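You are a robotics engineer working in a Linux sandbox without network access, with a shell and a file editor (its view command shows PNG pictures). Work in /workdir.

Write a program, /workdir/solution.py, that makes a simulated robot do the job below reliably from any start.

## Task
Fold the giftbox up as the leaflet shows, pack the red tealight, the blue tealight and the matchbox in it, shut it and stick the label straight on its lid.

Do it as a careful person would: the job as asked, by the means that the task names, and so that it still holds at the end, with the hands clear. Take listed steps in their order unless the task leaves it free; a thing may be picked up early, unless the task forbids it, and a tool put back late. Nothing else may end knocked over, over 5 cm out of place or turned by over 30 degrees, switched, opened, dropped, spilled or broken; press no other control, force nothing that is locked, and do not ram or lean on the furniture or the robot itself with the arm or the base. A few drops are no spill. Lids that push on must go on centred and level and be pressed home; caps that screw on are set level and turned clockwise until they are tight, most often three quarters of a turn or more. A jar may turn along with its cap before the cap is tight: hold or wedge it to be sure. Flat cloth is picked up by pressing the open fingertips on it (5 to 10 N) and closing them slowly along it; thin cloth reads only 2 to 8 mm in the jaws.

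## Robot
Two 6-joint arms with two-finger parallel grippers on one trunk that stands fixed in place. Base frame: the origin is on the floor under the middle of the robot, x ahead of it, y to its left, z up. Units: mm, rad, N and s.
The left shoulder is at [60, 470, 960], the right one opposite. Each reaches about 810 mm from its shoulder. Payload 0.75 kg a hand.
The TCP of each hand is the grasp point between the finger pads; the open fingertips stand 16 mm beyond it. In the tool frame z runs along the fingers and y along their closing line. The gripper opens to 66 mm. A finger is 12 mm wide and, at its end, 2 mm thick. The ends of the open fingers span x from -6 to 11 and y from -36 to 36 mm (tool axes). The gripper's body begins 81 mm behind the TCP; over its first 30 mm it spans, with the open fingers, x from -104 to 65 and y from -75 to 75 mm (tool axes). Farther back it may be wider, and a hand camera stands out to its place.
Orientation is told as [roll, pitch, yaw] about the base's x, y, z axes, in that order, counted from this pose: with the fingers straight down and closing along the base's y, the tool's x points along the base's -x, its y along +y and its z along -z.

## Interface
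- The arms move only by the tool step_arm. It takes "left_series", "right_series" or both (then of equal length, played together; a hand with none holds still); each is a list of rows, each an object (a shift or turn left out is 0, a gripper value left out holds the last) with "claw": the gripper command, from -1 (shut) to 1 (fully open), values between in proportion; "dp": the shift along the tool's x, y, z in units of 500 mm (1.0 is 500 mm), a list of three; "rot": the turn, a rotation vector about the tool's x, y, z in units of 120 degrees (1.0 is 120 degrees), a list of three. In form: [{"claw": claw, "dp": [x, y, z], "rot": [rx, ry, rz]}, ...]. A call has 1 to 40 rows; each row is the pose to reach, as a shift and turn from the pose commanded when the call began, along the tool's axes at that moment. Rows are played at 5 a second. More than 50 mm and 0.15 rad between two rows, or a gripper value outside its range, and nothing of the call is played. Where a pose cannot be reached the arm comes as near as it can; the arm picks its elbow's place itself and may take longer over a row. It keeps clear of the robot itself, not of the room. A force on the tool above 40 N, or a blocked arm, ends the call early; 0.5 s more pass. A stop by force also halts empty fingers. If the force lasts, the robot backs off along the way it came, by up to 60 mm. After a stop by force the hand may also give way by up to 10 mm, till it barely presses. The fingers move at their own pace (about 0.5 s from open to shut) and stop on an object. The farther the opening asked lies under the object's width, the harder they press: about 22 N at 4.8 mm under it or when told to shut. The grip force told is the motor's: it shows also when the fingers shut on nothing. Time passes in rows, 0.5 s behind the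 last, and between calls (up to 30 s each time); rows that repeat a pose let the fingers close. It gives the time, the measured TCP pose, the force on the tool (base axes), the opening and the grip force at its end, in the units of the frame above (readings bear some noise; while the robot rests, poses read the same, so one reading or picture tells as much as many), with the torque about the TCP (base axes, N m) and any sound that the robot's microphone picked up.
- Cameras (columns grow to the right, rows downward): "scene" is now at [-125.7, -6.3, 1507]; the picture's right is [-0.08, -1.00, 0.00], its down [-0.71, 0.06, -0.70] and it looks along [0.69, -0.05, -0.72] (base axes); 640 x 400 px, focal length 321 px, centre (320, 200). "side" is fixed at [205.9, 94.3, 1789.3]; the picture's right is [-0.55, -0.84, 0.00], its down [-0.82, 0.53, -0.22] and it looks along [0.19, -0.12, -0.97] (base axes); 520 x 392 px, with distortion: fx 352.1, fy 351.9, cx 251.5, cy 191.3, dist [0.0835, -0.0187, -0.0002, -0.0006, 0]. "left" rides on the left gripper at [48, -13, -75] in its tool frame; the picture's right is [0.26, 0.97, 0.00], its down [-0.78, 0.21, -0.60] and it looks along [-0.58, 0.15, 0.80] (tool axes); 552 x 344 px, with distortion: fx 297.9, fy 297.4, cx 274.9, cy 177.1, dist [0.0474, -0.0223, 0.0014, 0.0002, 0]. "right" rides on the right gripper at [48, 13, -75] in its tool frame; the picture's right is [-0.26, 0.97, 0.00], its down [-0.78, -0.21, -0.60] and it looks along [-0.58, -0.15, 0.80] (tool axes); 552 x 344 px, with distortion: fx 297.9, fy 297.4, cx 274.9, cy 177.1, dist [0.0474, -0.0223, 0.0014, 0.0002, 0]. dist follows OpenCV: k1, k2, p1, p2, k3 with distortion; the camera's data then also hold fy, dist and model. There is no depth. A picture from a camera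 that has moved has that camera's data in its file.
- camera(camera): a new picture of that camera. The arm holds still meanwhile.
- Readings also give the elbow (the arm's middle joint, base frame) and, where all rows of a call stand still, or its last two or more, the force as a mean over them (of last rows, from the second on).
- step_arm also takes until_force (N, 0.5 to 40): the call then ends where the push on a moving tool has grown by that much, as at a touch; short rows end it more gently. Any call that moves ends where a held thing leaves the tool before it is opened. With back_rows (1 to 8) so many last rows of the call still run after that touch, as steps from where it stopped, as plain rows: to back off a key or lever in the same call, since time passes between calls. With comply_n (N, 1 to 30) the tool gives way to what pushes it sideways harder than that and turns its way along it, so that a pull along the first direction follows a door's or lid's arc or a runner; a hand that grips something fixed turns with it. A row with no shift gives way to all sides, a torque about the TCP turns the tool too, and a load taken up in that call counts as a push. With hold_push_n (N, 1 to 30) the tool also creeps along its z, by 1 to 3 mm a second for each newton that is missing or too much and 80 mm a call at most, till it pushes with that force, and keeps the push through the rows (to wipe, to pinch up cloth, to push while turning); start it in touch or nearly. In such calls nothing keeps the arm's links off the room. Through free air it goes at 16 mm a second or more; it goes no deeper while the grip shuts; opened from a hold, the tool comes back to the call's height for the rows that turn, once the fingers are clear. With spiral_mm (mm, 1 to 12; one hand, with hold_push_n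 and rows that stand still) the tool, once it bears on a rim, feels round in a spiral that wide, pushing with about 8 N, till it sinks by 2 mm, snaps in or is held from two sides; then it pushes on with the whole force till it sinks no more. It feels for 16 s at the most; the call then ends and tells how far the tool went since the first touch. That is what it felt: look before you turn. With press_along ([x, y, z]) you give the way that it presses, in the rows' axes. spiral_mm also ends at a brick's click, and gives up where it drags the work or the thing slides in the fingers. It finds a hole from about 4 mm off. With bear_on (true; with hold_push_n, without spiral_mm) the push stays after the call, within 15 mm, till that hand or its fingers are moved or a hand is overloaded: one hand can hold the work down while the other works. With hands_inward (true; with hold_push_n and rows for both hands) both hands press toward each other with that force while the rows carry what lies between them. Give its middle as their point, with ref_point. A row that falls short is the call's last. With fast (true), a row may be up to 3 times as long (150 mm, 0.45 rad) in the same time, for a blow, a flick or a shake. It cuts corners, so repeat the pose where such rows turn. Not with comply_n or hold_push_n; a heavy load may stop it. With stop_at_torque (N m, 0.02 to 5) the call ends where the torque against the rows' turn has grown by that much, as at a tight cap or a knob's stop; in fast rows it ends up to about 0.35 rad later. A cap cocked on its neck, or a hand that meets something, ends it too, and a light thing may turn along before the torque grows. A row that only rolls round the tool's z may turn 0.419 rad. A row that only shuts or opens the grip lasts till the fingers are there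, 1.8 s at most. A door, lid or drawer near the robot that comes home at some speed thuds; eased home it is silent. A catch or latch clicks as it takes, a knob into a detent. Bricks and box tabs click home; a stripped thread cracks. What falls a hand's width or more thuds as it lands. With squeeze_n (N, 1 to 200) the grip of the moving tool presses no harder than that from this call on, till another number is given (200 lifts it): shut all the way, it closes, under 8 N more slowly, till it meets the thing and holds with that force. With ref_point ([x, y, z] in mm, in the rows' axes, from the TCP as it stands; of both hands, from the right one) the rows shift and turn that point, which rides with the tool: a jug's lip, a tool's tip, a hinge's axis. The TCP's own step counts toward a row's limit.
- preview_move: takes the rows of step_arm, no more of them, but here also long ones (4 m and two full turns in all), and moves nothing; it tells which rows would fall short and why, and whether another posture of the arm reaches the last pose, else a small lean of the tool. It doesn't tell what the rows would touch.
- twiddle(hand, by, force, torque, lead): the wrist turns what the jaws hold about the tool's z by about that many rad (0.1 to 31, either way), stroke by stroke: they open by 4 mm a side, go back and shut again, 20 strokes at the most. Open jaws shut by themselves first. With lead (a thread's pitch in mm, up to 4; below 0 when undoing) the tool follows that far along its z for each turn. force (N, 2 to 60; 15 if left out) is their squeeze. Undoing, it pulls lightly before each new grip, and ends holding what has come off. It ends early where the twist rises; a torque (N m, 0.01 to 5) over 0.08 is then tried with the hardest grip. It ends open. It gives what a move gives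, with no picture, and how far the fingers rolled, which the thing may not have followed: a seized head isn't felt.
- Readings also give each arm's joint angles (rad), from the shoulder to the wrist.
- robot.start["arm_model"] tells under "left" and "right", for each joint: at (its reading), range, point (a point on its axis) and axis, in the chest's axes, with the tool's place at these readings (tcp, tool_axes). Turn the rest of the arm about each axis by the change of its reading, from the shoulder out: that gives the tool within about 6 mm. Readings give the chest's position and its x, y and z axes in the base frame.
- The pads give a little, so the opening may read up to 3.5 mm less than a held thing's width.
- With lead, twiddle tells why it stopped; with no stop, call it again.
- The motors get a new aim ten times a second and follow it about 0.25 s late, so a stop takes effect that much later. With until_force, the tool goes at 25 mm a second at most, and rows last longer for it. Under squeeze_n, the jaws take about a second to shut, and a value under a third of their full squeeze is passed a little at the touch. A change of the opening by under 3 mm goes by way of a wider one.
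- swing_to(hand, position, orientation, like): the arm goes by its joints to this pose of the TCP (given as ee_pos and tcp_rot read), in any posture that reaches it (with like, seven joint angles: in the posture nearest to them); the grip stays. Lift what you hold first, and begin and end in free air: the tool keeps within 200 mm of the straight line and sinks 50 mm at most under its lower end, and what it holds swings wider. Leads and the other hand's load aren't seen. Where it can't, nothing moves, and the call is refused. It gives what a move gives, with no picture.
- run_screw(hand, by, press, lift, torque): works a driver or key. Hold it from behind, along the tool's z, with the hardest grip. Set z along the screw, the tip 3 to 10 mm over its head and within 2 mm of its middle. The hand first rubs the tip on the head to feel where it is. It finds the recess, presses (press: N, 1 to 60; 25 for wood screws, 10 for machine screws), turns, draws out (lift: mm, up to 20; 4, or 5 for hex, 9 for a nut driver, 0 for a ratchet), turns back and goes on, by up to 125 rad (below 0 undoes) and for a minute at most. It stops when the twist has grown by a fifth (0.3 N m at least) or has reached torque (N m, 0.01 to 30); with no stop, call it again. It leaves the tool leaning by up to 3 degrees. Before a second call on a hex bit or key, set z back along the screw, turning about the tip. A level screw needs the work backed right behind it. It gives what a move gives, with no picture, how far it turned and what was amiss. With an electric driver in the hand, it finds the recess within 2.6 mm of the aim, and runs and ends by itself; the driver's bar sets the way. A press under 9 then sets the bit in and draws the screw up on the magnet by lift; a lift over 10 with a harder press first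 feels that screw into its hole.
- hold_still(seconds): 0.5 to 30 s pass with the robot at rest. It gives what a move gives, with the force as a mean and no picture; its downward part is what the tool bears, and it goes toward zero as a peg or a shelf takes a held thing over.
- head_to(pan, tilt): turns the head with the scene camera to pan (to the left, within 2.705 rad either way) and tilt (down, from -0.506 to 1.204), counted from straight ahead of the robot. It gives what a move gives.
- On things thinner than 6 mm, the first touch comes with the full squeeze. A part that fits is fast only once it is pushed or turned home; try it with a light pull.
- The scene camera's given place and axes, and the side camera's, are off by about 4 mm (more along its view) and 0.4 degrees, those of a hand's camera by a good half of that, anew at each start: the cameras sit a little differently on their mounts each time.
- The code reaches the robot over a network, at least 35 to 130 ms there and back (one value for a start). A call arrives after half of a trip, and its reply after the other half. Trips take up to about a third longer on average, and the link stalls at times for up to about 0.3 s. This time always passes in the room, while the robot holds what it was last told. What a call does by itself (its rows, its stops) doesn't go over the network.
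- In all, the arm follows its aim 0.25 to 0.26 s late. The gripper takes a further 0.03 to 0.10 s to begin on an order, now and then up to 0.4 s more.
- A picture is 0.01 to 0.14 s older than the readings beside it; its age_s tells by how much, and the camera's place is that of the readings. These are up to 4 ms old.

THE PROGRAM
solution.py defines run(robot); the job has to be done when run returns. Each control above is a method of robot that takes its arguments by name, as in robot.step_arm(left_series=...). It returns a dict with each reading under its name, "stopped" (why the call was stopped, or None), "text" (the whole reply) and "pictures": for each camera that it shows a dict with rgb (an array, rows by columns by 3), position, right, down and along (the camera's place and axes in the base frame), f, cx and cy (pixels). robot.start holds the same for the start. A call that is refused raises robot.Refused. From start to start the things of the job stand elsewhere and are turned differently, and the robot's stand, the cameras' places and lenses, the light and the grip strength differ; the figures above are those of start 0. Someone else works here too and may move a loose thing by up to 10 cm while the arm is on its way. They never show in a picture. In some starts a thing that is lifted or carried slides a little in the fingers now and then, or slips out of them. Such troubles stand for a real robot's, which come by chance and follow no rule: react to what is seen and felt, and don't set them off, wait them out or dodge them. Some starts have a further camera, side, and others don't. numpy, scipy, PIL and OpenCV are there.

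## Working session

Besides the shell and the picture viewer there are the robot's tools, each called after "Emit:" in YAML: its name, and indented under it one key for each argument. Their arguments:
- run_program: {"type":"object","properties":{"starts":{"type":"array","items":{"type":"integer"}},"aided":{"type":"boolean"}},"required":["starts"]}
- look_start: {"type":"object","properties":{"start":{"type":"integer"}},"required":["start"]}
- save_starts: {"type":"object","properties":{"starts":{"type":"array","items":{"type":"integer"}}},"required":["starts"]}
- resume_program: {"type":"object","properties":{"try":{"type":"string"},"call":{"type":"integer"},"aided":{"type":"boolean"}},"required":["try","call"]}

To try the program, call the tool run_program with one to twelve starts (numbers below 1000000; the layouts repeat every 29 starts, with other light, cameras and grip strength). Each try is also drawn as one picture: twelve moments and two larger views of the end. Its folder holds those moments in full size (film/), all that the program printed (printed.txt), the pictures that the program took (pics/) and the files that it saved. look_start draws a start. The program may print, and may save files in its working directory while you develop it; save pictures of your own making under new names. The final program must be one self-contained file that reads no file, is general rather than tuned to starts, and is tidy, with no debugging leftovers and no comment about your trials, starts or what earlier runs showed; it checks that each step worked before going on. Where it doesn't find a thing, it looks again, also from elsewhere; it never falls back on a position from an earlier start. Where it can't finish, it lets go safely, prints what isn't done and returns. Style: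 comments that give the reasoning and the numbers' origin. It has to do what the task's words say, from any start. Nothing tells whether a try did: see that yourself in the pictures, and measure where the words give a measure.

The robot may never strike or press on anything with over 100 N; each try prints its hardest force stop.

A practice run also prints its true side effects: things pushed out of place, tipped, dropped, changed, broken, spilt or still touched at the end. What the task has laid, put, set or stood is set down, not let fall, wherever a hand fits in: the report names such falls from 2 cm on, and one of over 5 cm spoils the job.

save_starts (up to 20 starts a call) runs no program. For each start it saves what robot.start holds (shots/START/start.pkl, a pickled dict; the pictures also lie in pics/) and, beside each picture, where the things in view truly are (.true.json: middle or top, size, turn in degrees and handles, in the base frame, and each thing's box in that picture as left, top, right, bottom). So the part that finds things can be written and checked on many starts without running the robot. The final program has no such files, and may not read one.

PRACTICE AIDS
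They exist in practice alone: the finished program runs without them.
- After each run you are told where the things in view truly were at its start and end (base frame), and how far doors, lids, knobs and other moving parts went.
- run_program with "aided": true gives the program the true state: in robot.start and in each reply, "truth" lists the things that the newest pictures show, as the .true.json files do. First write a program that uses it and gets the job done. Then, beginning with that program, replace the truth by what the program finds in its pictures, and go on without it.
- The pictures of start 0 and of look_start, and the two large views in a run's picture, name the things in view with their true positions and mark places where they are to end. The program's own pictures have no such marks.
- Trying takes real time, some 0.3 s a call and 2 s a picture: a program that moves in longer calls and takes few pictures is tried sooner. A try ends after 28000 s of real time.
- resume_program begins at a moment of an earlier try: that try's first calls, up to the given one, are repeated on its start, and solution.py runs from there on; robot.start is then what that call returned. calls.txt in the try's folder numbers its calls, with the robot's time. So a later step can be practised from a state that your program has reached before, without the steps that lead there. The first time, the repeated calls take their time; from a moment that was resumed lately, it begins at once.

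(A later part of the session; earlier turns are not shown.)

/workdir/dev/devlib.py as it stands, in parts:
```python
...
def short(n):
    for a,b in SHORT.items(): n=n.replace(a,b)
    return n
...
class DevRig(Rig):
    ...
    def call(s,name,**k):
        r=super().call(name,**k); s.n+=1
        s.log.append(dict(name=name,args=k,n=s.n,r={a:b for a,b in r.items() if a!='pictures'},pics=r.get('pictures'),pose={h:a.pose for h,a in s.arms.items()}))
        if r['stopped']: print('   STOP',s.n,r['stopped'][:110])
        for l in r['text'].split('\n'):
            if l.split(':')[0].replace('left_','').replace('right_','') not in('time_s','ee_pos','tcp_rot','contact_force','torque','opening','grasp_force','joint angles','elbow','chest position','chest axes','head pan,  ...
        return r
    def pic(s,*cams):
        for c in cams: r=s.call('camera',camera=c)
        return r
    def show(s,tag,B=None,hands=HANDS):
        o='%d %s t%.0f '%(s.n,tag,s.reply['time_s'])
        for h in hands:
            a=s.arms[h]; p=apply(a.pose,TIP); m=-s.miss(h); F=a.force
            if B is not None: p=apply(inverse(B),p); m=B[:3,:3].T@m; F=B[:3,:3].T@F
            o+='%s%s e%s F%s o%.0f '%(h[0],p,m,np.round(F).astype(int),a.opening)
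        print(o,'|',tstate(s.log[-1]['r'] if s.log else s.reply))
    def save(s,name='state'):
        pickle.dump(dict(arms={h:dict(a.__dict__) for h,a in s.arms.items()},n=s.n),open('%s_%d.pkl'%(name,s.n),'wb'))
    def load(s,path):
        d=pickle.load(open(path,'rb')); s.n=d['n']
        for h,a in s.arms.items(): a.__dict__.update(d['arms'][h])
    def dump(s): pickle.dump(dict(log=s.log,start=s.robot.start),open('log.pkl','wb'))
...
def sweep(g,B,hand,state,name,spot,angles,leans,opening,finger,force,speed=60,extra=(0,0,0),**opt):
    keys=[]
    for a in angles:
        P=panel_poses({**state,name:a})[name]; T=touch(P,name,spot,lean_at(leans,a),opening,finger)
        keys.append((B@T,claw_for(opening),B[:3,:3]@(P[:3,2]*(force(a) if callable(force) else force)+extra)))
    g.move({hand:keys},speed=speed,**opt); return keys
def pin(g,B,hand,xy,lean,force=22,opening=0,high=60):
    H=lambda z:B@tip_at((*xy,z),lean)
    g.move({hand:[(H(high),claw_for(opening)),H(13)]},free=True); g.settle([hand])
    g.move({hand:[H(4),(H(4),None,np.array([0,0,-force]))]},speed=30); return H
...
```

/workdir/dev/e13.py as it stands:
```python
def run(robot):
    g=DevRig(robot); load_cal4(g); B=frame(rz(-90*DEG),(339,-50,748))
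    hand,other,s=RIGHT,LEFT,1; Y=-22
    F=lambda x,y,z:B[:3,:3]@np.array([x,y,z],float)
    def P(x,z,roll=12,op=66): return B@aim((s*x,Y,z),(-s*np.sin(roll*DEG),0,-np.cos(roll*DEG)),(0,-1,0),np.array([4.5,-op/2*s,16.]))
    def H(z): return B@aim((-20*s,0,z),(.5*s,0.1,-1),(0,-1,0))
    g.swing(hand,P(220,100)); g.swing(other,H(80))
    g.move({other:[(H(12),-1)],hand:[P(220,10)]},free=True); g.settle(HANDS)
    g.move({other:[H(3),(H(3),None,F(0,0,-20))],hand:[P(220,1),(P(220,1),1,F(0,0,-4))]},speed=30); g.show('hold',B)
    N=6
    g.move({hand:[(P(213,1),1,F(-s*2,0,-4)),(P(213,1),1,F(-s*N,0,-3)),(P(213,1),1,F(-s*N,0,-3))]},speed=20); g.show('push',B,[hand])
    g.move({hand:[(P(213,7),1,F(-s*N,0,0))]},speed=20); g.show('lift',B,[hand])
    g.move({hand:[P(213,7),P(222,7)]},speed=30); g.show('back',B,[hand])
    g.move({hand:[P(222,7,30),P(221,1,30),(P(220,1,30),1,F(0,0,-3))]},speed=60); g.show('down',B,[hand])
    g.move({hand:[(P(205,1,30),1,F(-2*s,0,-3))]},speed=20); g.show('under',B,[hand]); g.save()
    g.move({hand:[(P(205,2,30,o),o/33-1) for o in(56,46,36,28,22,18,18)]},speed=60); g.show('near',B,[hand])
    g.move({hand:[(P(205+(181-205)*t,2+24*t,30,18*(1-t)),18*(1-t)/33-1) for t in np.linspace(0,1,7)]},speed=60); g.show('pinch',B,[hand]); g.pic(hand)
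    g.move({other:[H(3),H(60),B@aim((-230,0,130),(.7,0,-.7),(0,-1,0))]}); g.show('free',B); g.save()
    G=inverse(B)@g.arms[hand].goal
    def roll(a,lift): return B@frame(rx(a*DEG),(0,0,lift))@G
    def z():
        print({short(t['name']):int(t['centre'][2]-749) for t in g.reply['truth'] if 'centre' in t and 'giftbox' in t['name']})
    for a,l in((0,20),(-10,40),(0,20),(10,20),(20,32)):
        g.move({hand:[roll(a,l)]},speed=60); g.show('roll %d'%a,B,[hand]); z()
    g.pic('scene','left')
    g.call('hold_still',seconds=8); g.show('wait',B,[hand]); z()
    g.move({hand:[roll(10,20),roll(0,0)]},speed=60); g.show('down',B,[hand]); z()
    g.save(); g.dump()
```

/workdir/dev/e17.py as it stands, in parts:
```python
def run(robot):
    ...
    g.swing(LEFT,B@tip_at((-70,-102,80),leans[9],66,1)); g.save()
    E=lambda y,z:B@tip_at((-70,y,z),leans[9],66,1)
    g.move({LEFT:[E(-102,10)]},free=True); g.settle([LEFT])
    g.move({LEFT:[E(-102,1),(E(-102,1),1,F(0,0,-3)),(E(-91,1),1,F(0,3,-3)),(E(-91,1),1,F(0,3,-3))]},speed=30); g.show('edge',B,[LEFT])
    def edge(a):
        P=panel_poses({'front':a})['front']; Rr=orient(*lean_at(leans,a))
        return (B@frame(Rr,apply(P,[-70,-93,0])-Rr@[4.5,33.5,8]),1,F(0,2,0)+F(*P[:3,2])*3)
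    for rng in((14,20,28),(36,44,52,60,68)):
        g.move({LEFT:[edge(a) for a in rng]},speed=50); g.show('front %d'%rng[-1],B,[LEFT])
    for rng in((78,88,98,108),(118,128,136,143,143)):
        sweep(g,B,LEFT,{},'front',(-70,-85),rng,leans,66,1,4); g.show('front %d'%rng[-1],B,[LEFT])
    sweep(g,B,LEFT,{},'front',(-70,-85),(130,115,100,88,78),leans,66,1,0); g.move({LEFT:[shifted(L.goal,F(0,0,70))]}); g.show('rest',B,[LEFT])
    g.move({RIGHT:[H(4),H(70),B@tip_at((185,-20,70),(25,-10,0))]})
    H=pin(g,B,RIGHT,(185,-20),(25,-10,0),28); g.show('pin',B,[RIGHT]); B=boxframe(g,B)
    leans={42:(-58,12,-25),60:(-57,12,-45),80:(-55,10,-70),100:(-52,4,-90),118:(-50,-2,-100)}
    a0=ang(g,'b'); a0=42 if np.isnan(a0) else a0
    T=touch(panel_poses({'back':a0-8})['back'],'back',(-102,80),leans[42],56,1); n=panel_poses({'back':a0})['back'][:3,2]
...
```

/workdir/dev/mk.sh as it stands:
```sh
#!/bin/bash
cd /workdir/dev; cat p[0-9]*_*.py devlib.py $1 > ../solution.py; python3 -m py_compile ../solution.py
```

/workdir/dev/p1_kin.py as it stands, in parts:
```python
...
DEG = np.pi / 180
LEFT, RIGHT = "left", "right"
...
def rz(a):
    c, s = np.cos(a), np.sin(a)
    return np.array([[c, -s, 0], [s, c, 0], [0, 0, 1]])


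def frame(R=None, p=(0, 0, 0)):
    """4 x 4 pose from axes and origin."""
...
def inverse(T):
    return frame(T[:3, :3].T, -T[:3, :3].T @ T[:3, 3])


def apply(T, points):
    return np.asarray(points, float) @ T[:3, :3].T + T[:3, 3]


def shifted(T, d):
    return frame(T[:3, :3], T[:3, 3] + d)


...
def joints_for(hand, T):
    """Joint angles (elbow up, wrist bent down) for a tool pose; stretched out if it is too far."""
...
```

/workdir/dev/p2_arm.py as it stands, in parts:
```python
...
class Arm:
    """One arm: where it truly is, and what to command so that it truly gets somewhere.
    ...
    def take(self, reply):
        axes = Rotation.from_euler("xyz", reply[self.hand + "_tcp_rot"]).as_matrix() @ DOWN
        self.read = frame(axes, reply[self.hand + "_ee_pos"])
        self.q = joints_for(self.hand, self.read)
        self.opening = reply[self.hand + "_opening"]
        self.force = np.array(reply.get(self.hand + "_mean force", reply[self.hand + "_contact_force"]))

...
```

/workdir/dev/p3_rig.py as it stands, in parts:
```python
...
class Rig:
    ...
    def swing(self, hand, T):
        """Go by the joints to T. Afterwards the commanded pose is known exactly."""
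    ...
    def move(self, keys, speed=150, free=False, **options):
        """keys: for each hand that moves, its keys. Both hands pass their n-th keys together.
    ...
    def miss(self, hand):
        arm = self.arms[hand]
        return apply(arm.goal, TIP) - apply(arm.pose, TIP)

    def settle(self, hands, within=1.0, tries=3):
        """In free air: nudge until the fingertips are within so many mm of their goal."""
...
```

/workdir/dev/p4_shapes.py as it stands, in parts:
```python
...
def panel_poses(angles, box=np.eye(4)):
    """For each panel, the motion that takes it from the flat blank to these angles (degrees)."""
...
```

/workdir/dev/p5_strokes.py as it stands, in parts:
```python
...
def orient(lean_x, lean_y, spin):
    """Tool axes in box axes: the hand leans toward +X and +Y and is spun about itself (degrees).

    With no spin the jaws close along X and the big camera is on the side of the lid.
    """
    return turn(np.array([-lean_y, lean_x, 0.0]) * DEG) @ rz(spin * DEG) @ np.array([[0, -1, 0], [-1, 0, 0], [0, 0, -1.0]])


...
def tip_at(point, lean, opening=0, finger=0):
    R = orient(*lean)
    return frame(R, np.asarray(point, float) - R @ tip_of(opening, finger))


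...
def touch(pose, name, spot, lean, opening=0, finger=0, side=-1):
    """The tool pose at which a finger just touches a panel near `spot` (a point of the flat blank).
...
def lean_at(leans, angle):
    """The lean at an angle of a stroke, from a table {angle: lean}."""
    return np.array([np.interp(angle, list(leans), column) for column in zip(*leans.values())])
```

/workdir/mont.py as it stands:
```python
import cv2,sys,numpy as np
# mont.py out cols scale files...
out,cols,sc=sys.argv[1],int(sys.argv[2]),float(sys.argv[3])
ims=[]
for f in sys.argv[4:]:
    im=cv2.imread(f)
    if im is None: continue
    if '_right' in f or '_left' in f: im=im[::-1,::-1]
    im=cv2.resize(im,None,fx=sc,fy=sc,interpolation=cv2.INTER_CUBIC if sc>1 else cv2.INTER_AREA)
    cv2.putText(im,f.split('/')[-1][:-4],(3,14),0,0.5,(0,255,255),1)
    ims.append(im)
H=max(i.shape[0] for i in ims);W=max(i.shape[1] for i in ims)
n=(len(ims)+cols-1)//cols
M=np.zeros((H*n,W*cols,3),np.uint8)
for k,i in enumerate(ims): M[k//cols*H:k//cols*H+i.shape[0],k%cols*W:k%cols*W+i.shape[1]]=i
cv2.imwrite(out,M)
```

Emit:
resume_program:
  try: "022_start4"
  call: 47
  aided: true

```text
start 4: the program ran to its end; ended at 134 s after 38 calls; force stops 0; side effects: giftbox right inner is still touched; picture: runs/023_start4/film.png
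truly, at the start (base frame, mm): giftbox middle [339.0, -50.0, 749.0], turned -90.0 degrees; red tealight middle [524.0, 319.0, 759.0], turned 113.0 degrees; giftbox inside top [343.0, -50.0, 750.0], turned -90.0 degrees; blue tealight middle [434.0, 207.0, 759.0], turned -144.0 degrees; matchbox middle [553.0, 144.0, 756.0], turned -83.0 degrees; label middle [393.0, -355.0, 823.0], turned -90.0 degrees; giftbox right outer wall middle [339.0, -189.0, 749.0], turned to 0.0 degrees (shut 90.0, open 0.0); giftbox right front ear middle [271.0, -183.0, 749.0], turned to -0.0 degrees (shut 90.0, open 0.0); giftbox right wall top middle [339.0, -215.0, 749.0], turned to -0.0 degrees (shut 90.0, open 0.0); giftbox right back ear middle [407.0, -183.0, 749.0], turned to 0.0 degrees (shut 90.0, open 0.0); giftbox right inner wall middle [339.0, -240.0, 749.0], turned to -0.0 degrees (shut 90.0, open 0.0); giftbox front wall middle [270.0, -50.0, 749.0], turned to 0.0 degrees (shut 90.0, open 0.0); giftbox left inner wall middle [339.0, 140.0, 749.0], turned to -0.0 degrees (shut 90.0, open 0.0); giftbox left wall top middle [339.0, 115.0, 749.0], turned to -0.0 degrees (shut 90.0, open 0.0); giftbox left outer wall middle [339.0, 89.0, 749.0], turned to 0.0 degrees (shut 90.0, open 0.0); giftbox left front ear middle [271.0, 83.0, 749.0], turned to -0.0 degrees (shut 90.0, open 0.0)
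truly, at the end (base frame, mm): giftbox middle [332.0, -40.0, 749.0], turned -84.0 degrees; red tealight middle [524.0, 319.0, 759.0], turned 113.0 degrees; giftbox inside top [336.0, -40.0, 750.0], turned -84.0 degrees; blue tealight middle [434.0, 207.0, 759.0], turned -144.0 degrees; matchbox middle [553.0, 144.0, 756.0], turned -83.0 degrees; label middle [393.0, -355.0, 823.0], turned -90.0 degrees; giftbox right inner wall middle [351.0, -230.0, 749.0], turned to 1.3 degrees (shut 90.0, open 0.0); giftbox right wall top middle [348.0, -205.0, 749.0], turned to -1.1 degrees (shut 90.0, open 0.0); giftbox right outer wall middle [346.0, -179.0, 749.0], turned to -0.1 degrees (shut 90.0, open 0.0); giftbox left lid wing middle [444.0, 95.0, 799.0], turned to -15.7 degrees (shut 90.0, open 0.0); giftbox right front ear middle [278.0, -179.0, 753.0], turned to 1.4 degrees (shut 90.0, open 0.0); giftbox left back ear middle [382.0, 98.0, 762.0], turned to 1.1 degrees (shut 90.0, open 0.0); giftbox right back ear middle [408.0, -166.0, 762.0], turned to 1.3 degrees (shut 90.0, open 0.0); giftbox left inner wall middle [313.0, 147.0, 758.0], turned to 24.0 degrees (shut 90.0, open 0.0); giftbox left wall top middle [315.0, 124.0, 749.0], turned to -1.4 degrees (shut 90.0, open 0.0); giftbox left outer wall middle [318.0, 99.0, 749.0], turned to 0.6 degrees (shut 90.0, open 0.0)
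truly, parts that move: giftbox right outer wall turns from 90 (shut) to 0 (open) degrees: 0 at the start, -0.1 to 3.4 on the way, -0.1 at the end; giftbox right front ear turns from 90 (shut) to 0 (open) degrees: -0 at the start, -0 to 1.6 on the way, 1.4 at the end; giftbox right wall top turns from 90 (shut) to 0 (open) degrees: -0 at the start, -1.1 to 1.7 on the way, -1.1 at the end; giftbox right back ear turns from 90 (shut) to 0 (open) degrees: 0 at the start, -1.2 to 1.3 on the way, 1.3 at the end; giftbox right inner wall turns from 90 (shut) to 0 (open) degrees: -0 at the start, -0.4 to 2 on the way, 1.3 at the end; giftbox front wall turns from 90 (shut) to 0 (open) degrees: 0 at the start, 0 to 41.2 on the way, 9.7 at the end; giftbox left inner wall turns from 90 (shut) to 0 (open) degrees: -0 at the start, -0 to 69.4 on the way, 24 at the end; giftbox left wall top turns from 90 (shut) to 0 (open) degrees: -0 at the start, -2.5 to 12.9 on the way, -1.4 at the end
an: row 3 (row 3: joint 6 at its end (1 is at the shoulder); short by 13.0 mm and 0.017 rad)
   TEXT 59 left hand out of reach, approached as far as the arm can: row 1 (row 1: the arm would meet the robot's body; short by 5.0 mm and 0.0 rad)
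59 edge t93 l[-70.1 -72.7  28.7] e[  0.7 -13.7  16.1] F[2 1 7] o66  | Lout 7.3, Rbear 0.7, Rout 0.5, b 32, box [344 -42 749] -88 t0, f 10
60 front 28 t94 l[-72.9 -64.7  40.6] e[ -3.4 -11.1  16.9] F[ 0 -1 -4] o66  | Lout 7.3, Rbear 0.7, Rout 0.5, b 32, box [344 -42 749] -88 t0, f 10
61 front 68 t96 l[-75.2 -38.   56.6] e[-5.9 -7.8 14.3] F[-5 -3  1] o66  | Lout 7.3, Rbear 0.7, Rout 0.5, b 32, box [344 -42 749] -88 t0, f 10
62 front 108 t97 l[-76.5 -13.2  55.2] e[ -6.2 -10.9  11.7] F[-4 -2  2] o66  | Lout 7.3, Lwall top 1.3, Rbear 0.7, Rout 0.5, b 32, box [344 -42 749] -88 t0
63 front 143 t99 l[-74.5   3.3  40.3] e[ -4.1 -14.3   9.5] F[-4 -3  1] o66  | Lout 7.3, Lwall top 1.3, Rbear 0.7, Rout 0.5, b 32, box [344 -42 749] -88 t0
65 rest t102 l[-69.1 -39.1 125.1] e[  1.2 -16.6  10.9] F[ 2  0 -2] o66  | Rbear 0.7, Rout 0.5, Rwing 0.7, b 32, box [344 -42 749] -88 t0, f 10, lid 0.4
70 pin t108 r[185.3 -19.5   4. ] e[ 0.3  0.5 -0. ] F[ 4 -2 23] o0  | Lout 7.2, Lwall top 1.3, Rbear 0.7, Rin 0.7, Rwall top -0.5, Rwing 0.7, box [344 -42 749] -88 t0, f 10
77 in t119 l[-94.   75.4  35.8] e[-4.8  6.5 -2.3] F[-3 -3  3] o56  | Lbear 2.8, Lout 6.4, Lwall top 1.3, Rbear 0.7, Rin 1.0, Rwall top -0.9, b 32, box [344 -42 749] -88 t0
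80 back 68 t122 l[-96.8  37.7  42.3] e[-2.  -3.2 -6.3] F[ 2  4 -4] o56  | Lbear 1.8, Lin 32, Lout 5.5, Lwall top 1.3, Rbear 0.7, Rfear 0.5, Rin 1.9, Rout 2.1, Rwall top 0.8, box [341 -42 761] -87 t5
81 back 100 t125 l[-108.6   12.2   28.9] e[-5.8 -1.7 -7.8] F[ 2  5 -4] o56  | Lbear 12, Lin 20, Lout -0.4, Lwall top -2.5, Rbear 0.7, Rfear 1.0, Rin 1.9, Rout 2.5, Rwall top 0.6, box [332 -41 761] -84 t5
82 back 118 t127 l[-107.3    0.5   22.6] e[-2.5 -3.6 -4.9] F[ 3  4 -2] o56  | Lbear 1.1, Lin 22, Lout 2.5, Lwall top -2.2, Lwing -43, Rbear -1.2, Rfear 1.6, Rin 1.3, Rout 2.5, Rwall top -0.6, box [329 -40 756] -83 t3
84 rest t132 l[-94.6  47.6  45.5] e[-1.4  0.3 -3.1] F[-2 -3  1] o56  | Lbear 1.0, Lout 0.7, Lwall top -1.4, Lwing -22, Rbear 1.3, Rfear 1.4, Rin 2.0, Rout 3.4, Rwall top 1.7, b 34, box [332 -41 766] -84 t7
85 out t134 l[-171.4   50.8   67.7] e[-3.1 -2.4 -5.9] F[ 2  2 -2] o56  | Lbear 1.1, Lin 24, Lout 0.6, Lwall top -1.4, Lwing -16, Rbear 1.3, Rfear 1.4, Rin 1.3, Rwall top -1.1, box [332 -40 749] -84 t0
```

```bash
cd /workdir; head -12 runs/023_start4/printed.txt | cut -c1-260; ls runs/023_start4 runs/023_start4/pics | tr '\n' ' '; python3 mont.py pics/a.png 2 1 $(ls runs/023_start4/pics/*_scene.png | tail -2)
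```

```text
48 off t77 l[-171.4   20.8   58.7] e[-0.6  0.2  1.8] F[ 2  2 -1] o1 r[149.2  14.5 129.3] e[-0.8 -0.5 -0.7] F[-1  4 -1] o0  | Lin 51, Lout 14, Lwall top 6.4, Rout 0.6, box [355 -45 780] -89 t42
49 down t80 l[-173.6  -10.5   21.6] e[-2.7  0.9 -0.9] F[0 1 1] o1  | Lin 58, Lout 6.6, Lwall top 7.0, Rbear 0.7, Rout 0.6, Rwing 0.7, box [345 -43 751] -88 t3
52 pin t84 r[69.5 16.1  3.7] e[-0.5  1.1 -0.3] F[ 2 -3 18] o0  | Lin 56, Lout 8.0, Lwall top 6.8, Rbear 0.7, Rout 0.5, b 32, box [344 -42 749] -88 t0
53 released t86 l[-191.4  -12.5   91.5] e[-0.6 -1.  -1. ] F[ 3  1 -3] o66  | Lin 32, Lout 7.4, Lwall top 1.4, Rbear 0.7, Rout 0.5, b 32, box [344 -42 749] -88 t0
   TEXT 55 left hand out of reach, approached as far as the arm can: row 3 (row 3: joint 6 at its end (1 is at the shoulder); short by 13.0 mm and 0.017 rad)
   TEXT 59 left hand out of reach, approached as far as the arm can: row 1 (row 1: the arm would meet the robot's body; short by 5.0 mm and 0.0 rad)
59 edge t93 l[-70.1 -72.7  28.7] e[  0.7 -13.7  16.1] F[2 1 7] o66  | Lout 7.3, Rbear 0.7, Rout 0.5, b 32, box [344 -42 749] -88 t0, f 10
60 front 28 t94 l[-72.9 -64.7  40.6] e[ -3.4 -11.1  16.9] F[ 0 -1 -4] o66  | Lout 7.3, Rbear 0.7, Rout 0.5, b 32, box [344 -42 749] -88 t0, f 10
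61 front 68 t96 l[-75.2 -38.   56.6] e[-5.9 -7.8 14.3] F[-5 -3  1] o66  | Lout 7.3, Rbear 0.7, Rout 0.5, b 32, box [344 -42 749] -88 t0, f 10
62 front 108 t97 l[-76.5 -13.2  55.2] e[ -6.2 -10.9  11.7] F[-4 -2  2] o66  | Lout 7.3, Lwall top 1.3, Rbear 0.7, Rout 0.5, b 32, box [344 -42 749] -88 t0
63 front 143 t99 l[-74.5   3.3  40.3] e[ -4.1 -14.3   9.5] F[-4 -3  1] o66  | Lout 7.3, Lwall top 1.3, Rbear 0.7, Rout 0.5, b 32, box [344 -42 749] -88 t0
65 rest t102 l[-69.1 -39.1 125.1] e[  1.2 -16.6  10.9] F[ 2  0 -2] o66  | Rbear 0.7, Rout 0.5, Rwing 0.7, b 32, box [344 -42 749] -88 t0, f 10, lid 0.4
runs/023_start4: calls.txt film film.png log.pkl pics printed.txt solution.py state_54.pkl state_76.pkl state_85.pkl  runs/023_start4/pics: 099_scene.json 099_scene.png 100_left.json 100_left.png 105_scene.json 105_scene.png 
```

View /workdir/pics/a.png

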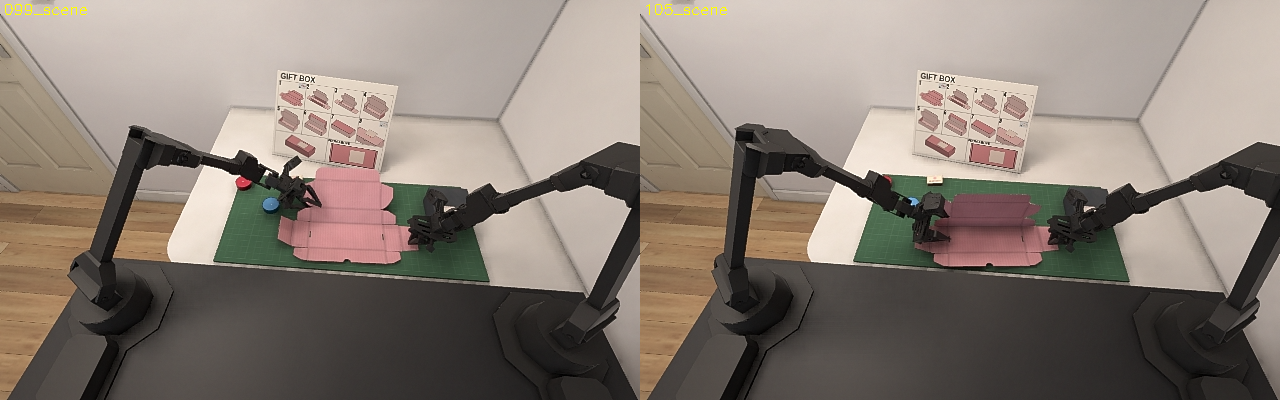

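```bash
cd /workdir/dev; cat > t.py <<'EOF'
from lib import *
np.set_printoptions(precision=2)
D=pickle.load(open('/workdir/runs/023_start4/log.pkl','rb'))
S=pickle.load(open('/workdir/shots/4/start.pkl','rb'))
m=S['arm_model']['left']
print([ (j['range']) for j in m['joints']] if 'joints' in m else m)
for e in D['log'][5:14]:
    r=e['r']; a=Arm(LEFT); a.take(r); print(e['n'],e['name'],np.array(r['left_joint angles']),a.q, e['args'].get('like') and np.array(e['args']['like']))
B=frame(rz(-88*DEG),(344,-42,748))
for l in((-8,-20,90),(-8,-10,90),(-8,-20,-90),(-8,-20,60)): print(l,joints_for(LEFT,B@tip_at((-70,-102,10),l,66,1)))
EOF
python3 t.py
```

```text
{'at': [0.88575, 0.1974, 0.0, 1.2994, 0.00087, 1.66627, 0.88244], 'range': [[-3.05433, 3.05433], [-1.81514, 1.22173], [0.0, 0.0], [0.03491, 3.10669], [-3.05433, 3.05433], [-1.8326, 2.19911], [-3.05433, 3.05433]], 'point': [[60.0, 470.0, -48.0], [60.0, 470.0, 0.0], [60.0, 470.0, 0.0], [134.2, 379.2, 282.5], [260.4, 224.8, 297.3], [323.5, 147.6, 304.7], [322.0, 149.2, 200.0]], 'axis': [[0.0, 0.0, -1.0], [0.7743, 0.6328, 0.0], [0.0, 0.0, 0.0], [0.7743, 0.6328, 0.0], [-0.631, 0.7722, -0.0741], [0.7744, 0.6327, -0.0008], [0.0142, -0.016, 0.9998]], 'slides': [False, False, False, False, False, False, False], 'tcp': [320.7, 150.8, 105.0], 'tool_axes': [[-0.9999, 0.0025, 0.0134], [0.0027, 0.9999, 0.016], [-0.0134, 0.016, -0.9998]]}
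53 step_arm [ 1.16  0.26  0.    2.28 -1.69  0.61  2.64] [ 1.16  0.26  2.28 -1.69  0.61  2.64] None
54 swing_to [ 1.25  0.47  0.    1.67 -0.48  0.85  3.  ] [ 1.25  0.46  1.68 -0.48  0.85  3.  ] [ 1.25  0.47  0.    1.68 -0.48  0.85  3.02]
55 step_arm [ 1.25  0.58  0.    1.7  -0.52  0.72  3.  ] [ 1.25  0.58  1.7  -0.52  0.72  3.  ] None
56 step_arm [ 1.25  0.59  0.    1.71 -0.53  0.71  3.  ] [ 1.25  0.59  1.71 -0.53  0.71  3.  ] None
57 step_arm [ 1.25  0.59  0.    1.71 -0.53  0.7   3.  ] [ 1.25  0.59  1.71 -0.53  0.71  3.  ] None
58 step_arm [ 1.25  0.59  0.    1.71 -0.53  0.7   3.  ] [ 1.25  0.59  1.71 -0.53  0.7   3.  ] None
59 step_arm [ 1.25  0.59  0.    1.71 -0.53  0.7   3.  ] [ 1.25  0.59  1.71 -0.53  0.7   3.  ] None
60 step_arm [ 1.21  0.57  0.    1.67 -0.39  0.76  2.89] [ 1.21  0.57  1.67 -0.39  0.76  2.89] None
61 step_arm [ 1.11  0.58  0.    1.57 -0.22  0.87  2.68] [ 1.11  0.58  1.57 -0.22  0.87  2.68] None
(-8, -20, 90) [ 1.25  0.59  1.74 -0.51  0.64 -3.04]
(-8, -10, 90) [ 1.17  0.61  1.68 -0.18  0.66  2.91]
(-8, -20, -90) [ 1.4   0.63  1.75 -0.56  0.64  0.3 ]
(-8, -20, 60) [ 1.27  0.63  1.66 -0.48  0.68  2.7 ]
```

```bash
cd /workdir/dev
cat > e18.py <<'EOF'
def run(robot):
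    g=DevRig(robot); g.load('/workdir/runs/023_start4/state_54.pkl'); B=frame(rz(-88*DEG),(344,-42,748))
    F=lambda x,y,z:B[:3,:3]@np.array([x,y,z],float)
    L,R=g.arms[LEFT],g.arms[RIGHT]; T=R.goal
    leans={30:(-58,15,-90),90:(-55,15,-90),143:(-45,5,-90)}
    def K(a,off=0,dx=0):
        P=panel_poses({'back':a})['tuck']; return B@shifted(touch(P,'tuck',(-92,192),lean_at(leans,a)),-P[:3,2]*off+[dx,0,0])
    g.move({RIGHT:[T,shifted(T,F(0,0,60))],LEFT:[shifted(L.goal,F(-100,0,60))]})
    g.swing(LEFT,K(32,15,-60)); g.swing(RIGHT,B@tip_at((50,-25,80),(8,-10,165)))
    H=pin(g,B,RIGHT,(50,-25),(8,-10,165))
    g.move({LEFT:[(K(32,15,-60),-1),K(32,15)]},free=True); g.settle([LEFT])
    def rep(tag):
        o=[]
        for t in g.reply['truth']:
            n=short(t['name'])
            if n in('b','lid','tuck'): o.append('%s %.1f'%(n,t['now']))
            if n=='giftbox': o.append('%s %s t%s'%(t['centre'],t['yaw'],t['tilt']))
            if n=='Lbear': p=apply(inverse(B),t['centre']); o.append('ear->b %.0f'%(np.arctan2(p[2]-1,p[1]-46)/DEG))
        print(g.n,tag,sorted(o),'e',B[:3,:3].T@-g.miss(LEFT))
    def go(a0,a1):
        g.move({LEFT:[K(a) for a in np.linspace(a0,a1,int(abs(a1-a0)/8)+2)[1:]]},speed=100); rep('to %d'%a1)
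    rep('start'); a=28
    for b in(45,60,75,90,105,80,65,50):
        go(a,b); a=b
    g.save()
    g.move({RIGHT:[H(4),H(70),B@tip_at((185,-20,80),(10,-10,165))]}); g.swing(RIGHT,B@tip_at((185,-20,70),(25,-10,0)))
    H=pin(g,B,RIGHT,(185,-20),(25,-10,0),28); rep('pin')
    for b in(80,105,120,135,120,100,85,70,120,140,152,130,110,95,80):
        go(a,b); a=b
    g.pic('scene'); g.save(); g.dump()
EOF
./mk.sh e18.py
```

```text
(no output)
```

Emit:
resume_program:
  try: "023_start4"
  call: 54
  aided: true

```text
start 4: the program ran to its end; ended at 146 s after 43 calls; force stops 0; side effects: giftbox right inner is still touched; giftbox flap is still touched; picture: runs/024_start4/film.png
truly, at the start (base frame, mm): giftbox middle [339.0, -50.0, 749.0], turned -90.0 degrees; red tealight middle [524.0, 319.0, 759.0], turned 113.0 degrees; giftbox inside top [343.0, -50.0, 750.0], turned -90.0 degrees; blue tealight middle [434.0, 207.0, 759.0], turned -144.0 degrees; matchbox middle [553.0, 144.0, 756.0], turned -83.0 degrees; label middle [393.0, -355.0, 823.0], turned -90.0 degrees; giftbox right outer wall middle [339.0, -189.0, 749.0], turned to 0.0 degrees (shut 90.0, open 0.0); giftbox right front ear middle [271.0, -183.0, 749.0], turned to -0.0 degrees (shut 90.0, open 0.0); giftbox right wall top middle [339.0, -215.0, 749.0], turned to -0.0 degrees (shut 90.0, open 0.0); giftbox right back ear middle [407.0, -183.0, 749.0], turned to 0.0 degrees (shut 90.0, open 0.0); giftbox right inner wall middle [339.0, -240.0, 749.0], turned to -0.0 degrees (shut 90.0, open 0.0); giftbox front wall middle [270.0, -50.0, 749.0], turned to 0.0 degrees (shut 90.0, open 0.0); giftbox left inner wall middle [339.0, 140.0, 749.0], turned to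 -0.0 degrees (shut 90.0, open 0.0); giftbox left wall top middle [339.0, 115.0, 749.0], turned to -0.0 degrees (shut 90.0, open 0.0); giftbox left outer wall middle [339.0, 89.0, 749.0], turned to 0.0 degrees (shut 90.0, open 0.0); giftbox left front ear middle [271.0, 83.0, 749.0], turned to -0.0 degrees (shut 90.0, open 0.0)
truly, at the end (base frame, mm): giftbox middle [344.0, -41.0, 749.0], turned -88.0 degrees; red tealight middle [524.0, 319.0, 759.0], turned 113.0 degrees; giftbox inside top [348.0, -41.0, 750.0], turned -88.0 degrees; blue tealight middle [434.0, 207.0, 759.0], turned -144.0 degrees; matchbox middle [553.0, 144.0, 756.0], turned -83.0 degrees; giftbox right inner wall middle [351.0, -231.0, 749.0], turned to 1.2 degrees (shut 90.0, open 0.0); giftbox right wall top middle [351.0, -206.0, 749.0], turned to -1.1 degrees (shut 90.0, open 0.0); giftbox right outer wall middle [350.0, -180.0, 749.0], turned to -0.0 degrees (shut 90.0, open 0.0); giftbox left lid wing middle [404.0, 86.0, 841.0], turned to 0.1 degrees (shut 90.0, open 0.0); giftbox right front ear middle [282.0, -176.0, 753.0], turned to 1.1 degrees (shut 90.0, open 0.0); giftbox right back ear middle [400.0, -172.0, 770.0], turned to -1.1 degrees (shut 90.0, open 0.0); giftbox tuck flap middle [420.0, -38.0, 903.0], turned to 0.8 degrees (shut 90.0, open 0.0); giftbox lid middle [408.0, -38.0, 839.0], turned to 1.6 degrees (shut 90.0, open 0.0); giftbox right lid wing middle [413.0, -163.0, 841.0], turned to 0.6 degrees (shut 90.0, open 0.0); giftbox left back ear middle [390.0, 94.0, 770.0], turned to -0.6 degrees (shut 90.0, open 0.0); giftbox back wall middle [395.0, -39.0, 772.0], turned to 77.7 degrees (shut 90.0, open 0.0)
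truly, parts that move: giftbox right outer wall turns from 90 (shut) to 0 (open) degrees: 0 at the start, -0.1 to 1.8 on the way, -0 at the end; giftbox right front ear turns from 90 (shut) to 0 (open) degrees: -0 at the start, -0 to 1.1 on the way, 1.1 at the end; giftbox right wall top turns from 90 (shut) to 0 (open) degrees: -0 at the start, -1.1 to -0 on the way, -1.1 at the end; giftbox right back ear turns from 90 (shut) to 0 (open) degrees: 0 at the start, -2.5 to 0.7 on the way, -1.1 at the end; giftbox right inner wall turns from 90 (shut) to 0 (open) degrees: -0 at the start, -0 to 1.3 on the way, 1.2 at the end; giftbox front wall turns from 90 (shut) to 0 (open) degrees: 0 at the start, 0 to 9.7 on the way, 9.7 at the end; giftbox left inner wall turns from 90 (shut) to 0 (open) degrees: -0 at the start, -0 to 58.5 on the way, 32 at the end; giftbox left wall top turns from 90 (shut) to 0 (open) degrees: -0 at the start, -0 to 7.3 on the way, 1.3 at the end
 31.5', 'ear->b 29', 'lid 0.1', 'tuck 0.4'] e [-0.8  1.9  0.8]
67 to 45 ['[345.0, -42.0, 749.0] -88.0 t0', 'b 41.5', 'ear->b 38', 'lid 0.8', 'tuck 0.4'] e [-3.5  1.3 -5.5]
68 to 60 ['[345.0, -42.0, 749.0] -88.0 t0', 'b 54.1', 'ear->b 53', 'lid 2.7', 'tuck 0.4'] e [-5.2  4.2 -6.8]
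69 to 75 ['[345.0, -42.0, 749.0] -88.0 t0', 'b 68.0', 'ear->b 64', 'lid 5.2', 'tuck 0.4'] e [-5.8  5.8 -4.2]
70 to 90 ['[345.0, -42.0, 749.0] -88.0 t0', 'b 82.8', 'lid 7.4', 'tuck 0.8'] e [-4.1  4.5 -2. ]
71 to 105 ['[345.0, -42.0, 749.0] -88.0 t0', 'b 98.9', 'lid 7.3', 'tuck 0.8'] e [-0.4  3.1 -0.3]
72 to 80 ['[345.0, -42.0, 749.0] -88.0 t0', 'b 75.4', 'ear->b 70', 'lid 5.1', 'tuck 0.8'] e [ 0.1  2.3 -1. ]
73 to 65 ['[345.0, -42.0, 749.0] -88.0 t0', 'b 62.0', 'ear->b 56', 'lid 3.3', 'tuck 0.8'] e [-1.   1.8 -0.8]
74 to 50 ['[345.0, -42.0, 749.0] -88.0 t0', 'b 48.7', 'ear->b 44', 'lid 1.6', 'tuck 0.8'] e [ 0.   0.4 -0.6]
81 pin ['[345.0, -42.0, 749.0] -88.0 t0', 'ear->b 44', 'lid 1.4', 'tuck 0.8'] e [ 0.   1.4 -1.1]
82 to 80 ['[345.0, -42.0, 753.0] -88.0 t2', 'b 74.5', 'ear->b 73', 'lid 3.5', 'tuck 0.8'] e [-2.   4.1 -1.8]
83 to 105 ['[345.0, -42.0, 751.0] -88.0 t1', 'ear->b 91', 'lid 6.3', 'tuck 0.8'] e [-0.5  4.6 -0.3]
84 to 120 ['[344.0, -42.0, 749.0] -88.0 t0', 'ear->b 109', 'lid 6.3', 'tuck 0.8'] e [-0.4  3.6 -0.5]
85 to 135 ['[344.0, -42.0, 749.0] -88.0 t0', 'lid 6.3', 'tuck 0.8'] e [0.9 1.6 0.6]
86 to 120 ['[344.0, -42.0, 749.0] -88.0 t0', 'ear->b 113', 'lid 5.7', 'tuck 0.8'] e [ 1.5  3.  -1.2]
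87 to 100 ['[344.0, -42.0, 749.0] -88.0 t0', 'ear->b 93', 'lid 4.0', 'tuck 0.8'] e [ 0.9  1.9 -1.5]
88 to 85 ['[344.0, -41.0, 749.0] -88.0 t0', 'b 81.7', 'ear->b 80', 'lid 2.8', 'tuck 0.8'] e [ 0.4  1.9 -0.6]
89 to 70 ['[344.0, -41.0, 749.0] -88.0 t0', 'b 68.1', 'ear->b 69', 'lid 1.7', 'tuck 0.8'] e [ 0.8  0.9 -0.4]
90 to 120 ['[344.0, -41.0, 749.0] -88.0 t0', 'ear->b 115', 'lid 4.4', 'tuck 0.8'] e [0.5 2.1 0.1]
91 to 140 ['[344.0, -41.0, 749.0] -88.0 t0', 'lid 5.7', 'tuck 0.8'] e [0.7 2.8 1.2]
92 to 152 ['[344.0, -41.0, 749.0] -88.0 t0', 'lid 14.7', 'tuck 0.8'] e [ 0.1  3.1 -1.1]
93 to 130 ['[344.0, -41.0, 749.0] -88.0 t0', 'ear->b 124', 'lid 5.3', 'tuck 0.8'] e [ 0.9  3.2 -1.1]
94 to 110 ['[344.0, -41.0, 749.0] -88.0 t0', 'ear->b 104', 'lid 3.8', 'tuck 0.8'] e [ 1.   2.  -0.9]
95 to 95 ['[344.0, -41.0, 749.0] -88.0 t0', 'ear->b 91', 'lid 2.5', 'tuck 0.8'] e [-0.9  2.8 -0.6]
96 to 80 ['[344.0, -41.0, 749.0] -88.0 t0', 'b 77.8', 'ear->b 77', 'lid 1.7', 'tuck 0.8'] e [-0.1  1.3 -0.5]
```

```bash
cd /workdir/dev
cat > e19.py <<'EOF'
def run(robot):
    g=DevRig(robot); g.load('/workdir/runs/023_start4/state_54.pkl'); B=frame(rz(-88*DEG),(344,-42,748))
    F=lambda x,y,z:B[:3,:3]@np.array([x,y,z],float)
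    L,R=g.arms[LEFT],g.arms[RIGHT]; X0=-85
    leans={9:(-14,-18,-90),45:(-14,-12,-90),95:(-14,-8,-90),143:(-14,-8,-90)}
    g.move({LEFT:[shifted(L.goal,F(-100,30,60))]})
    g.swing(LEFT,B@tip_at((-190,-70,130),leans[9],66,-1))
    E=lambda y,z:B@tip_at((X0,y,z),leans[9],66,-1)
    g.move({LEFT:[E(-101,60),E(-101,10)]},free=True); g.settle([LEFT])
    g.move({LEFT:[E(-101,1),(E(-101,1),1,F(0,0,-3)),(E(-91,1),1,F(0,3,-3)),(E(-91,1),1,F(0,3,-3))]},speed=30); g.show('edge',B,[LEFT])
    def edge(a):
        P=panel_poses({'front':a})['front']; Rr=orient(*lean_at(leans,a))
        return (B@frame(Rr,apply(P,[X0,-93,0])-Rr@[4.5,-33.5,8]),1,F(0,1,0)+F(*P[:3,2])*2)
    def rep(tag):
        o=[]
        for t in g.reply['truth']:
            n=short(t['name'])
            if n in('f',): o.append('%s %.1f'%(n,t['now']))
            if n=='giftbox': o.append('%s %s t%s'%(t['centre'],t['yaw'],t['tilt']))
            if n=='Lfear': p=apply(inverse(B),t['centre']); o.append('ear->f %.0f'%(np.arctan2(p[2]-1,-p[1]-46)/DEG))
        print(g.n,tag,sorted(o),'e',B[:3,:3].T@-g.miss(LEFT))
    for rng in((14,20,28),(36,44,52,60,68)):
        g.move({LEFT:[edge(a) for a in rng]},speed=50); rep('front %d'%rng[-1])
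    def go(a0,a1,f):
        sweep(g,B,LEFT,{},'front',(X0,-85),np.linspace(a0,a1,int(abs(a1-a0)/9)+2)[1:],leans,66,-1,f,speed=80); rep('to %d f%d'%(a1,f))
    go(68,110,2); go(110,130,2); go(130,62,0); g.save()
    go(62,130,1); go(130,140,2); go(140,62,0)
    go(62,140,1); go(140,148,4); go(148,156,10); go(156,62,0)
    go(62,140,1); go(140,148,4); g.call('hold_still',seconds=20); rep('held'); go(148,62,0); g.call('hold_still',seconds=10); rep('held')
    g.save(); g.dump()
EOF
./mk.sh e19.py
```

```text
(no output)
```

Emit:
resume_program:
  try: "023_start4"
  call: 54
  aided: true

```text
start 4: the program ran to its end; ended at 156 s after 24 calls; force stops 0; side effects: giftbox is still touched; picture: runs/025_start4/film.png
truly, at the start (base frame, mm): giftbox middle [339.0, -50.0, 749.0], turned -90.0 degrees; red tealight middle [524.0, 319.0, 759.0], turned 113.0 degrees; giftbox inside top [343.0, -50.0, 750.0], turned -90.0 degrees; blue tealight middle [434.0, 207.0, 759.0], turned -144.0 degrees; matchbox middle [553.0, 144.0, 756.0], turned -83.0 degrees; label middle [393.0, -355.0, 823.0], turned -90.0 degrees; giftbox right outer wall middle [339.0, -189.0, 749.0], turned to 0.0 degrees (shut 90.0, open 0.0); giftbox right front ear middle [271.0, -183.0, 749.0], turned to -0.0 degrees (shut 90.0, open 0.0); giftbox right wall top middle [339.0, -215.0, 749.0], turned to -0.0 degrees (shut 90.0, open 0.0); giftbox right back ear middle [407.0, -183.0, 749.0], turned to 0.0 degrees (shut 90.0, open 0.0); giftbox right inner wall middle [339.0, -240.0, 749.0], turned to -0.0 degrees (shut 90.0, open 0.0); giftbox front wall middle [270.0, -50.0, 749.0], turned to 0.0 degrees (shut 90.0, open 0.0); giftbox left inner wall middle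 [339.0, 140.0, 749.0], turned to -0.0 degrees (shut 90.0, open 0.0); giftbox left wall top middle [339.0, 115.0, 749.0], turned to -0.0 degrees (shut 90.0, open 0.0); giftbox left outer wall middle [339.0, 89.0, 749.0], turned to 0.0 degrees (shut 90.0, open 0.0); giftbox left front ear middle [271.0, 83.0, 749.0], turned to -0.0 degrees (shut 90.0, open 0.0)
truly, at the end (base frame, mm): giftbox middle [345.0, -42.0, 749.0], turned -88.0 degrees; red tealight middle [524.0, 319.0, 759.0], turned 113.0 degrees; giftbox inside top [349.0, -42.0, 750.0], turned -88.0 degrees; blue tealight middle [434.0, 207.0, 759.0], turned -144.0 degrees; matchbox middle [553.0, 144.0, 756.0], turned -83.0 degrees; label middle [393.0, -355.0, 823.0], turned -90.0 degrees; giftbox right outer wall middle [350.0, -181.0, 749.0], turned to 0.5 degrees (shut 90.0, open 0.0); giftbox right back ear middle [414.0, -173.0, 761.0], turned to 0.6 degrees (shut 90.0, open 0.0); giftbox left front ear middle [273.0, 88.0, 753.0], turned to 0.2 degrees (shut 90.0, open 0.0); green project board middle [404.0, -50.0, 744.0], turned -90.0 degrees; giftbox right wall top middle [350.0, -207.0, 749.0], turned to -0.0 degrees (shut 90.0, open 0.0); giftbox back wall middle [411.0, -40.0, 762.0], turned to 32.3 degrees (shut 90.0, open 0.0); giftbox right front ear middle [282.0, -177.0, 753.0], turned to 0.2 degrees (shut 90.0, open 0.0); giftbox left outer wall middle [340.0, 97.0, 752.0], turned to 7.3 degrees (shut 90.0, open 0.0); giftbox front wall middle [276.0, -44.0, 753.0], turned to 9.6 degrees (shut 90.0, open 0.0); giftbox right inner wall middle [351.0, -232.0, 750.0], turned to -0.0 degrees (shut 90.0, open 0.0)
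truly, parts that move: giftbox right outer wall turns from 90 (shut) to 0 (open) degrees: 0 at the start, 0 to 0.6 on the way, 0.5 at the end; giftbox right front ear turns from 90 (shut) to 0 (open) degrees: -0 at the start, -0 to 0.2 on the way, 0.2 at the end; giftbox right wall top turns from 90 (shut) to 0 (open) degrees: -0 at the start, -0 to -0 on the way, -0 at the end; giftbox right back ear turns from 90 (shut) to 0 (open) degrees: 0 at the start, 0 to 0.7 on the way, 0.6 at the end; giftbox right inner wall turns from 90 (shut) to 0 (open) degrees: -0 at the start, -0 to -0 on the way, -0 at the end; giftbox front wall turns from 90 (shut) to 0 (open) degrees: 0 at the start, 0 to 9.6 on the way, 9.6 at the end; giftbox left inner wall turns from 90 (shut) to 0 (open) degrees: -0 at the start, -0 to 32 on the way, 32 at the end; giftbox left wall top turns from 90 (shut) to 0 (open) degrees: -0 at the start, -0 to 1.3 on the way, 1.2 at the end
   TEXT 57 left hand out of reach, approached as far as the arm can: row 7 (row 7: the arm would meet the robot's body; short by 6.0 mm and 0.0 rad)
   TEXT 59 left hand out of reach, approached as far as the arm can: row 1 (row 1: the arm would meet the robot's body; short by 6.0 mm and 0.017 rad)
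   TEXT 60 left hand out of reach, approached as far as the arm can: row 1 (row 1: the arm would meet the robot's body; short by 4.0 mm and 0.017 rad)
   TEXT 61 left hand out of reach, approached as far as the arm can: row 1 (row 1: the arm would meet the robot's body; short by 4.0 mm and 0.017 rad)
61 edge t98 l[-84.6 -66.2  24.2] e[ 1.7 -7.6 12.8] F[-1  1  3] o66  | Lout 7.4, Rbear 0.7, Rout 0.5, b 32, box [344 -42 749] -88 t0, f 10
62 front 28 ['[344.0, -42.0, 749.0] -88.0 t0', 'ear->f 11', 'f 9.6'] e [  2.3 -14.2  14. ]
63 front 68 ['[344.0, -42.0, 749.0] -88.0 t0', 'ear->f 11', 'f 9.6'] e [  0.7 -12.8  12.3]
64 to 110 f2 ['[344.0, -42.0, 749.0] -88.0 t0', 'ear->f 11'] e [  0.3 -14.3  11. ]
65 to 130 f2 ['[344.0, -42.0, 749.0] -88.0 t0', 'ear->f 11'] e [  1.2 -15.5  10.4]
66 to 62 f0 ['[344.0, -42.0, 749.0] -88.0 t0', 'ear->f 11', 'f 9.6'] e [  1.4 -17.3  10.9]
67 to 130 f1 ['[344.0, -42.0, 749.0] -88.0 t0', 'ear->f 11'] e [  1.1 -17.2  10.9]
68 to 140 f2 ['[344.0, -42.0, 749.0] -88.0 t0', 'ear->f 11'] e [  1.9 -16.6  10.3]
69 to 62 f0 ['[344.0, -42.0, 749.0] -88.0 t0', 'ear->f 11', 'f 9.6'] e [  1.8 -17.9  11.1]
70 to 140 f1 ['[344.0, -42.0, 749.0] -88.0 t0', 'ear->f 11'] e [  2.1 -17.6  11. ]
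71 to 148 f4 ['[344.0, -42.0, 749.0] -88.0 t0', 'ear->f 11'] e [  0.7 -14.8   9.4]
72 to 156 f10 ['[344.0, -42.0, 749.0] -88.0 t0', 'ear->f 11'] e [ -4.2 -12.8   4.3]
73 to 62 f0 ['[344.0, -42.0, 749.0] -88.0 t0', 'ear->f 11', 'f 9.6'] e [  1.7 -18.   10.8]
74 to 140 f1 ['[344.0, -42.0, 749.0] -88.0 t0', 'ear->f 11'] e [  2.4 -16.4  10.4]
75 to 148 f4 ['[344.0, -42.0, 749.0] -88.0 t0', 'ear->f 11'] e [  0.7 -14.5   9.1]
76 held ['[345.0, -42.0, 749.0] -88.0 t0', 'ear->f 11'] e [  1.3 -12.7   8.6]
77 to 62 f0 ['[345.0, -42.0, 749.0] -88.0 t0', 'ear->f 11', 'f 9.6'] e [  1.7 -18.2  11.3]
78 held ['[345.0, -42.0, 749.0] -88.0 t0', 'ear->f 11', 'f 9.6'] e [  1.6 -18.7  12.5]
```

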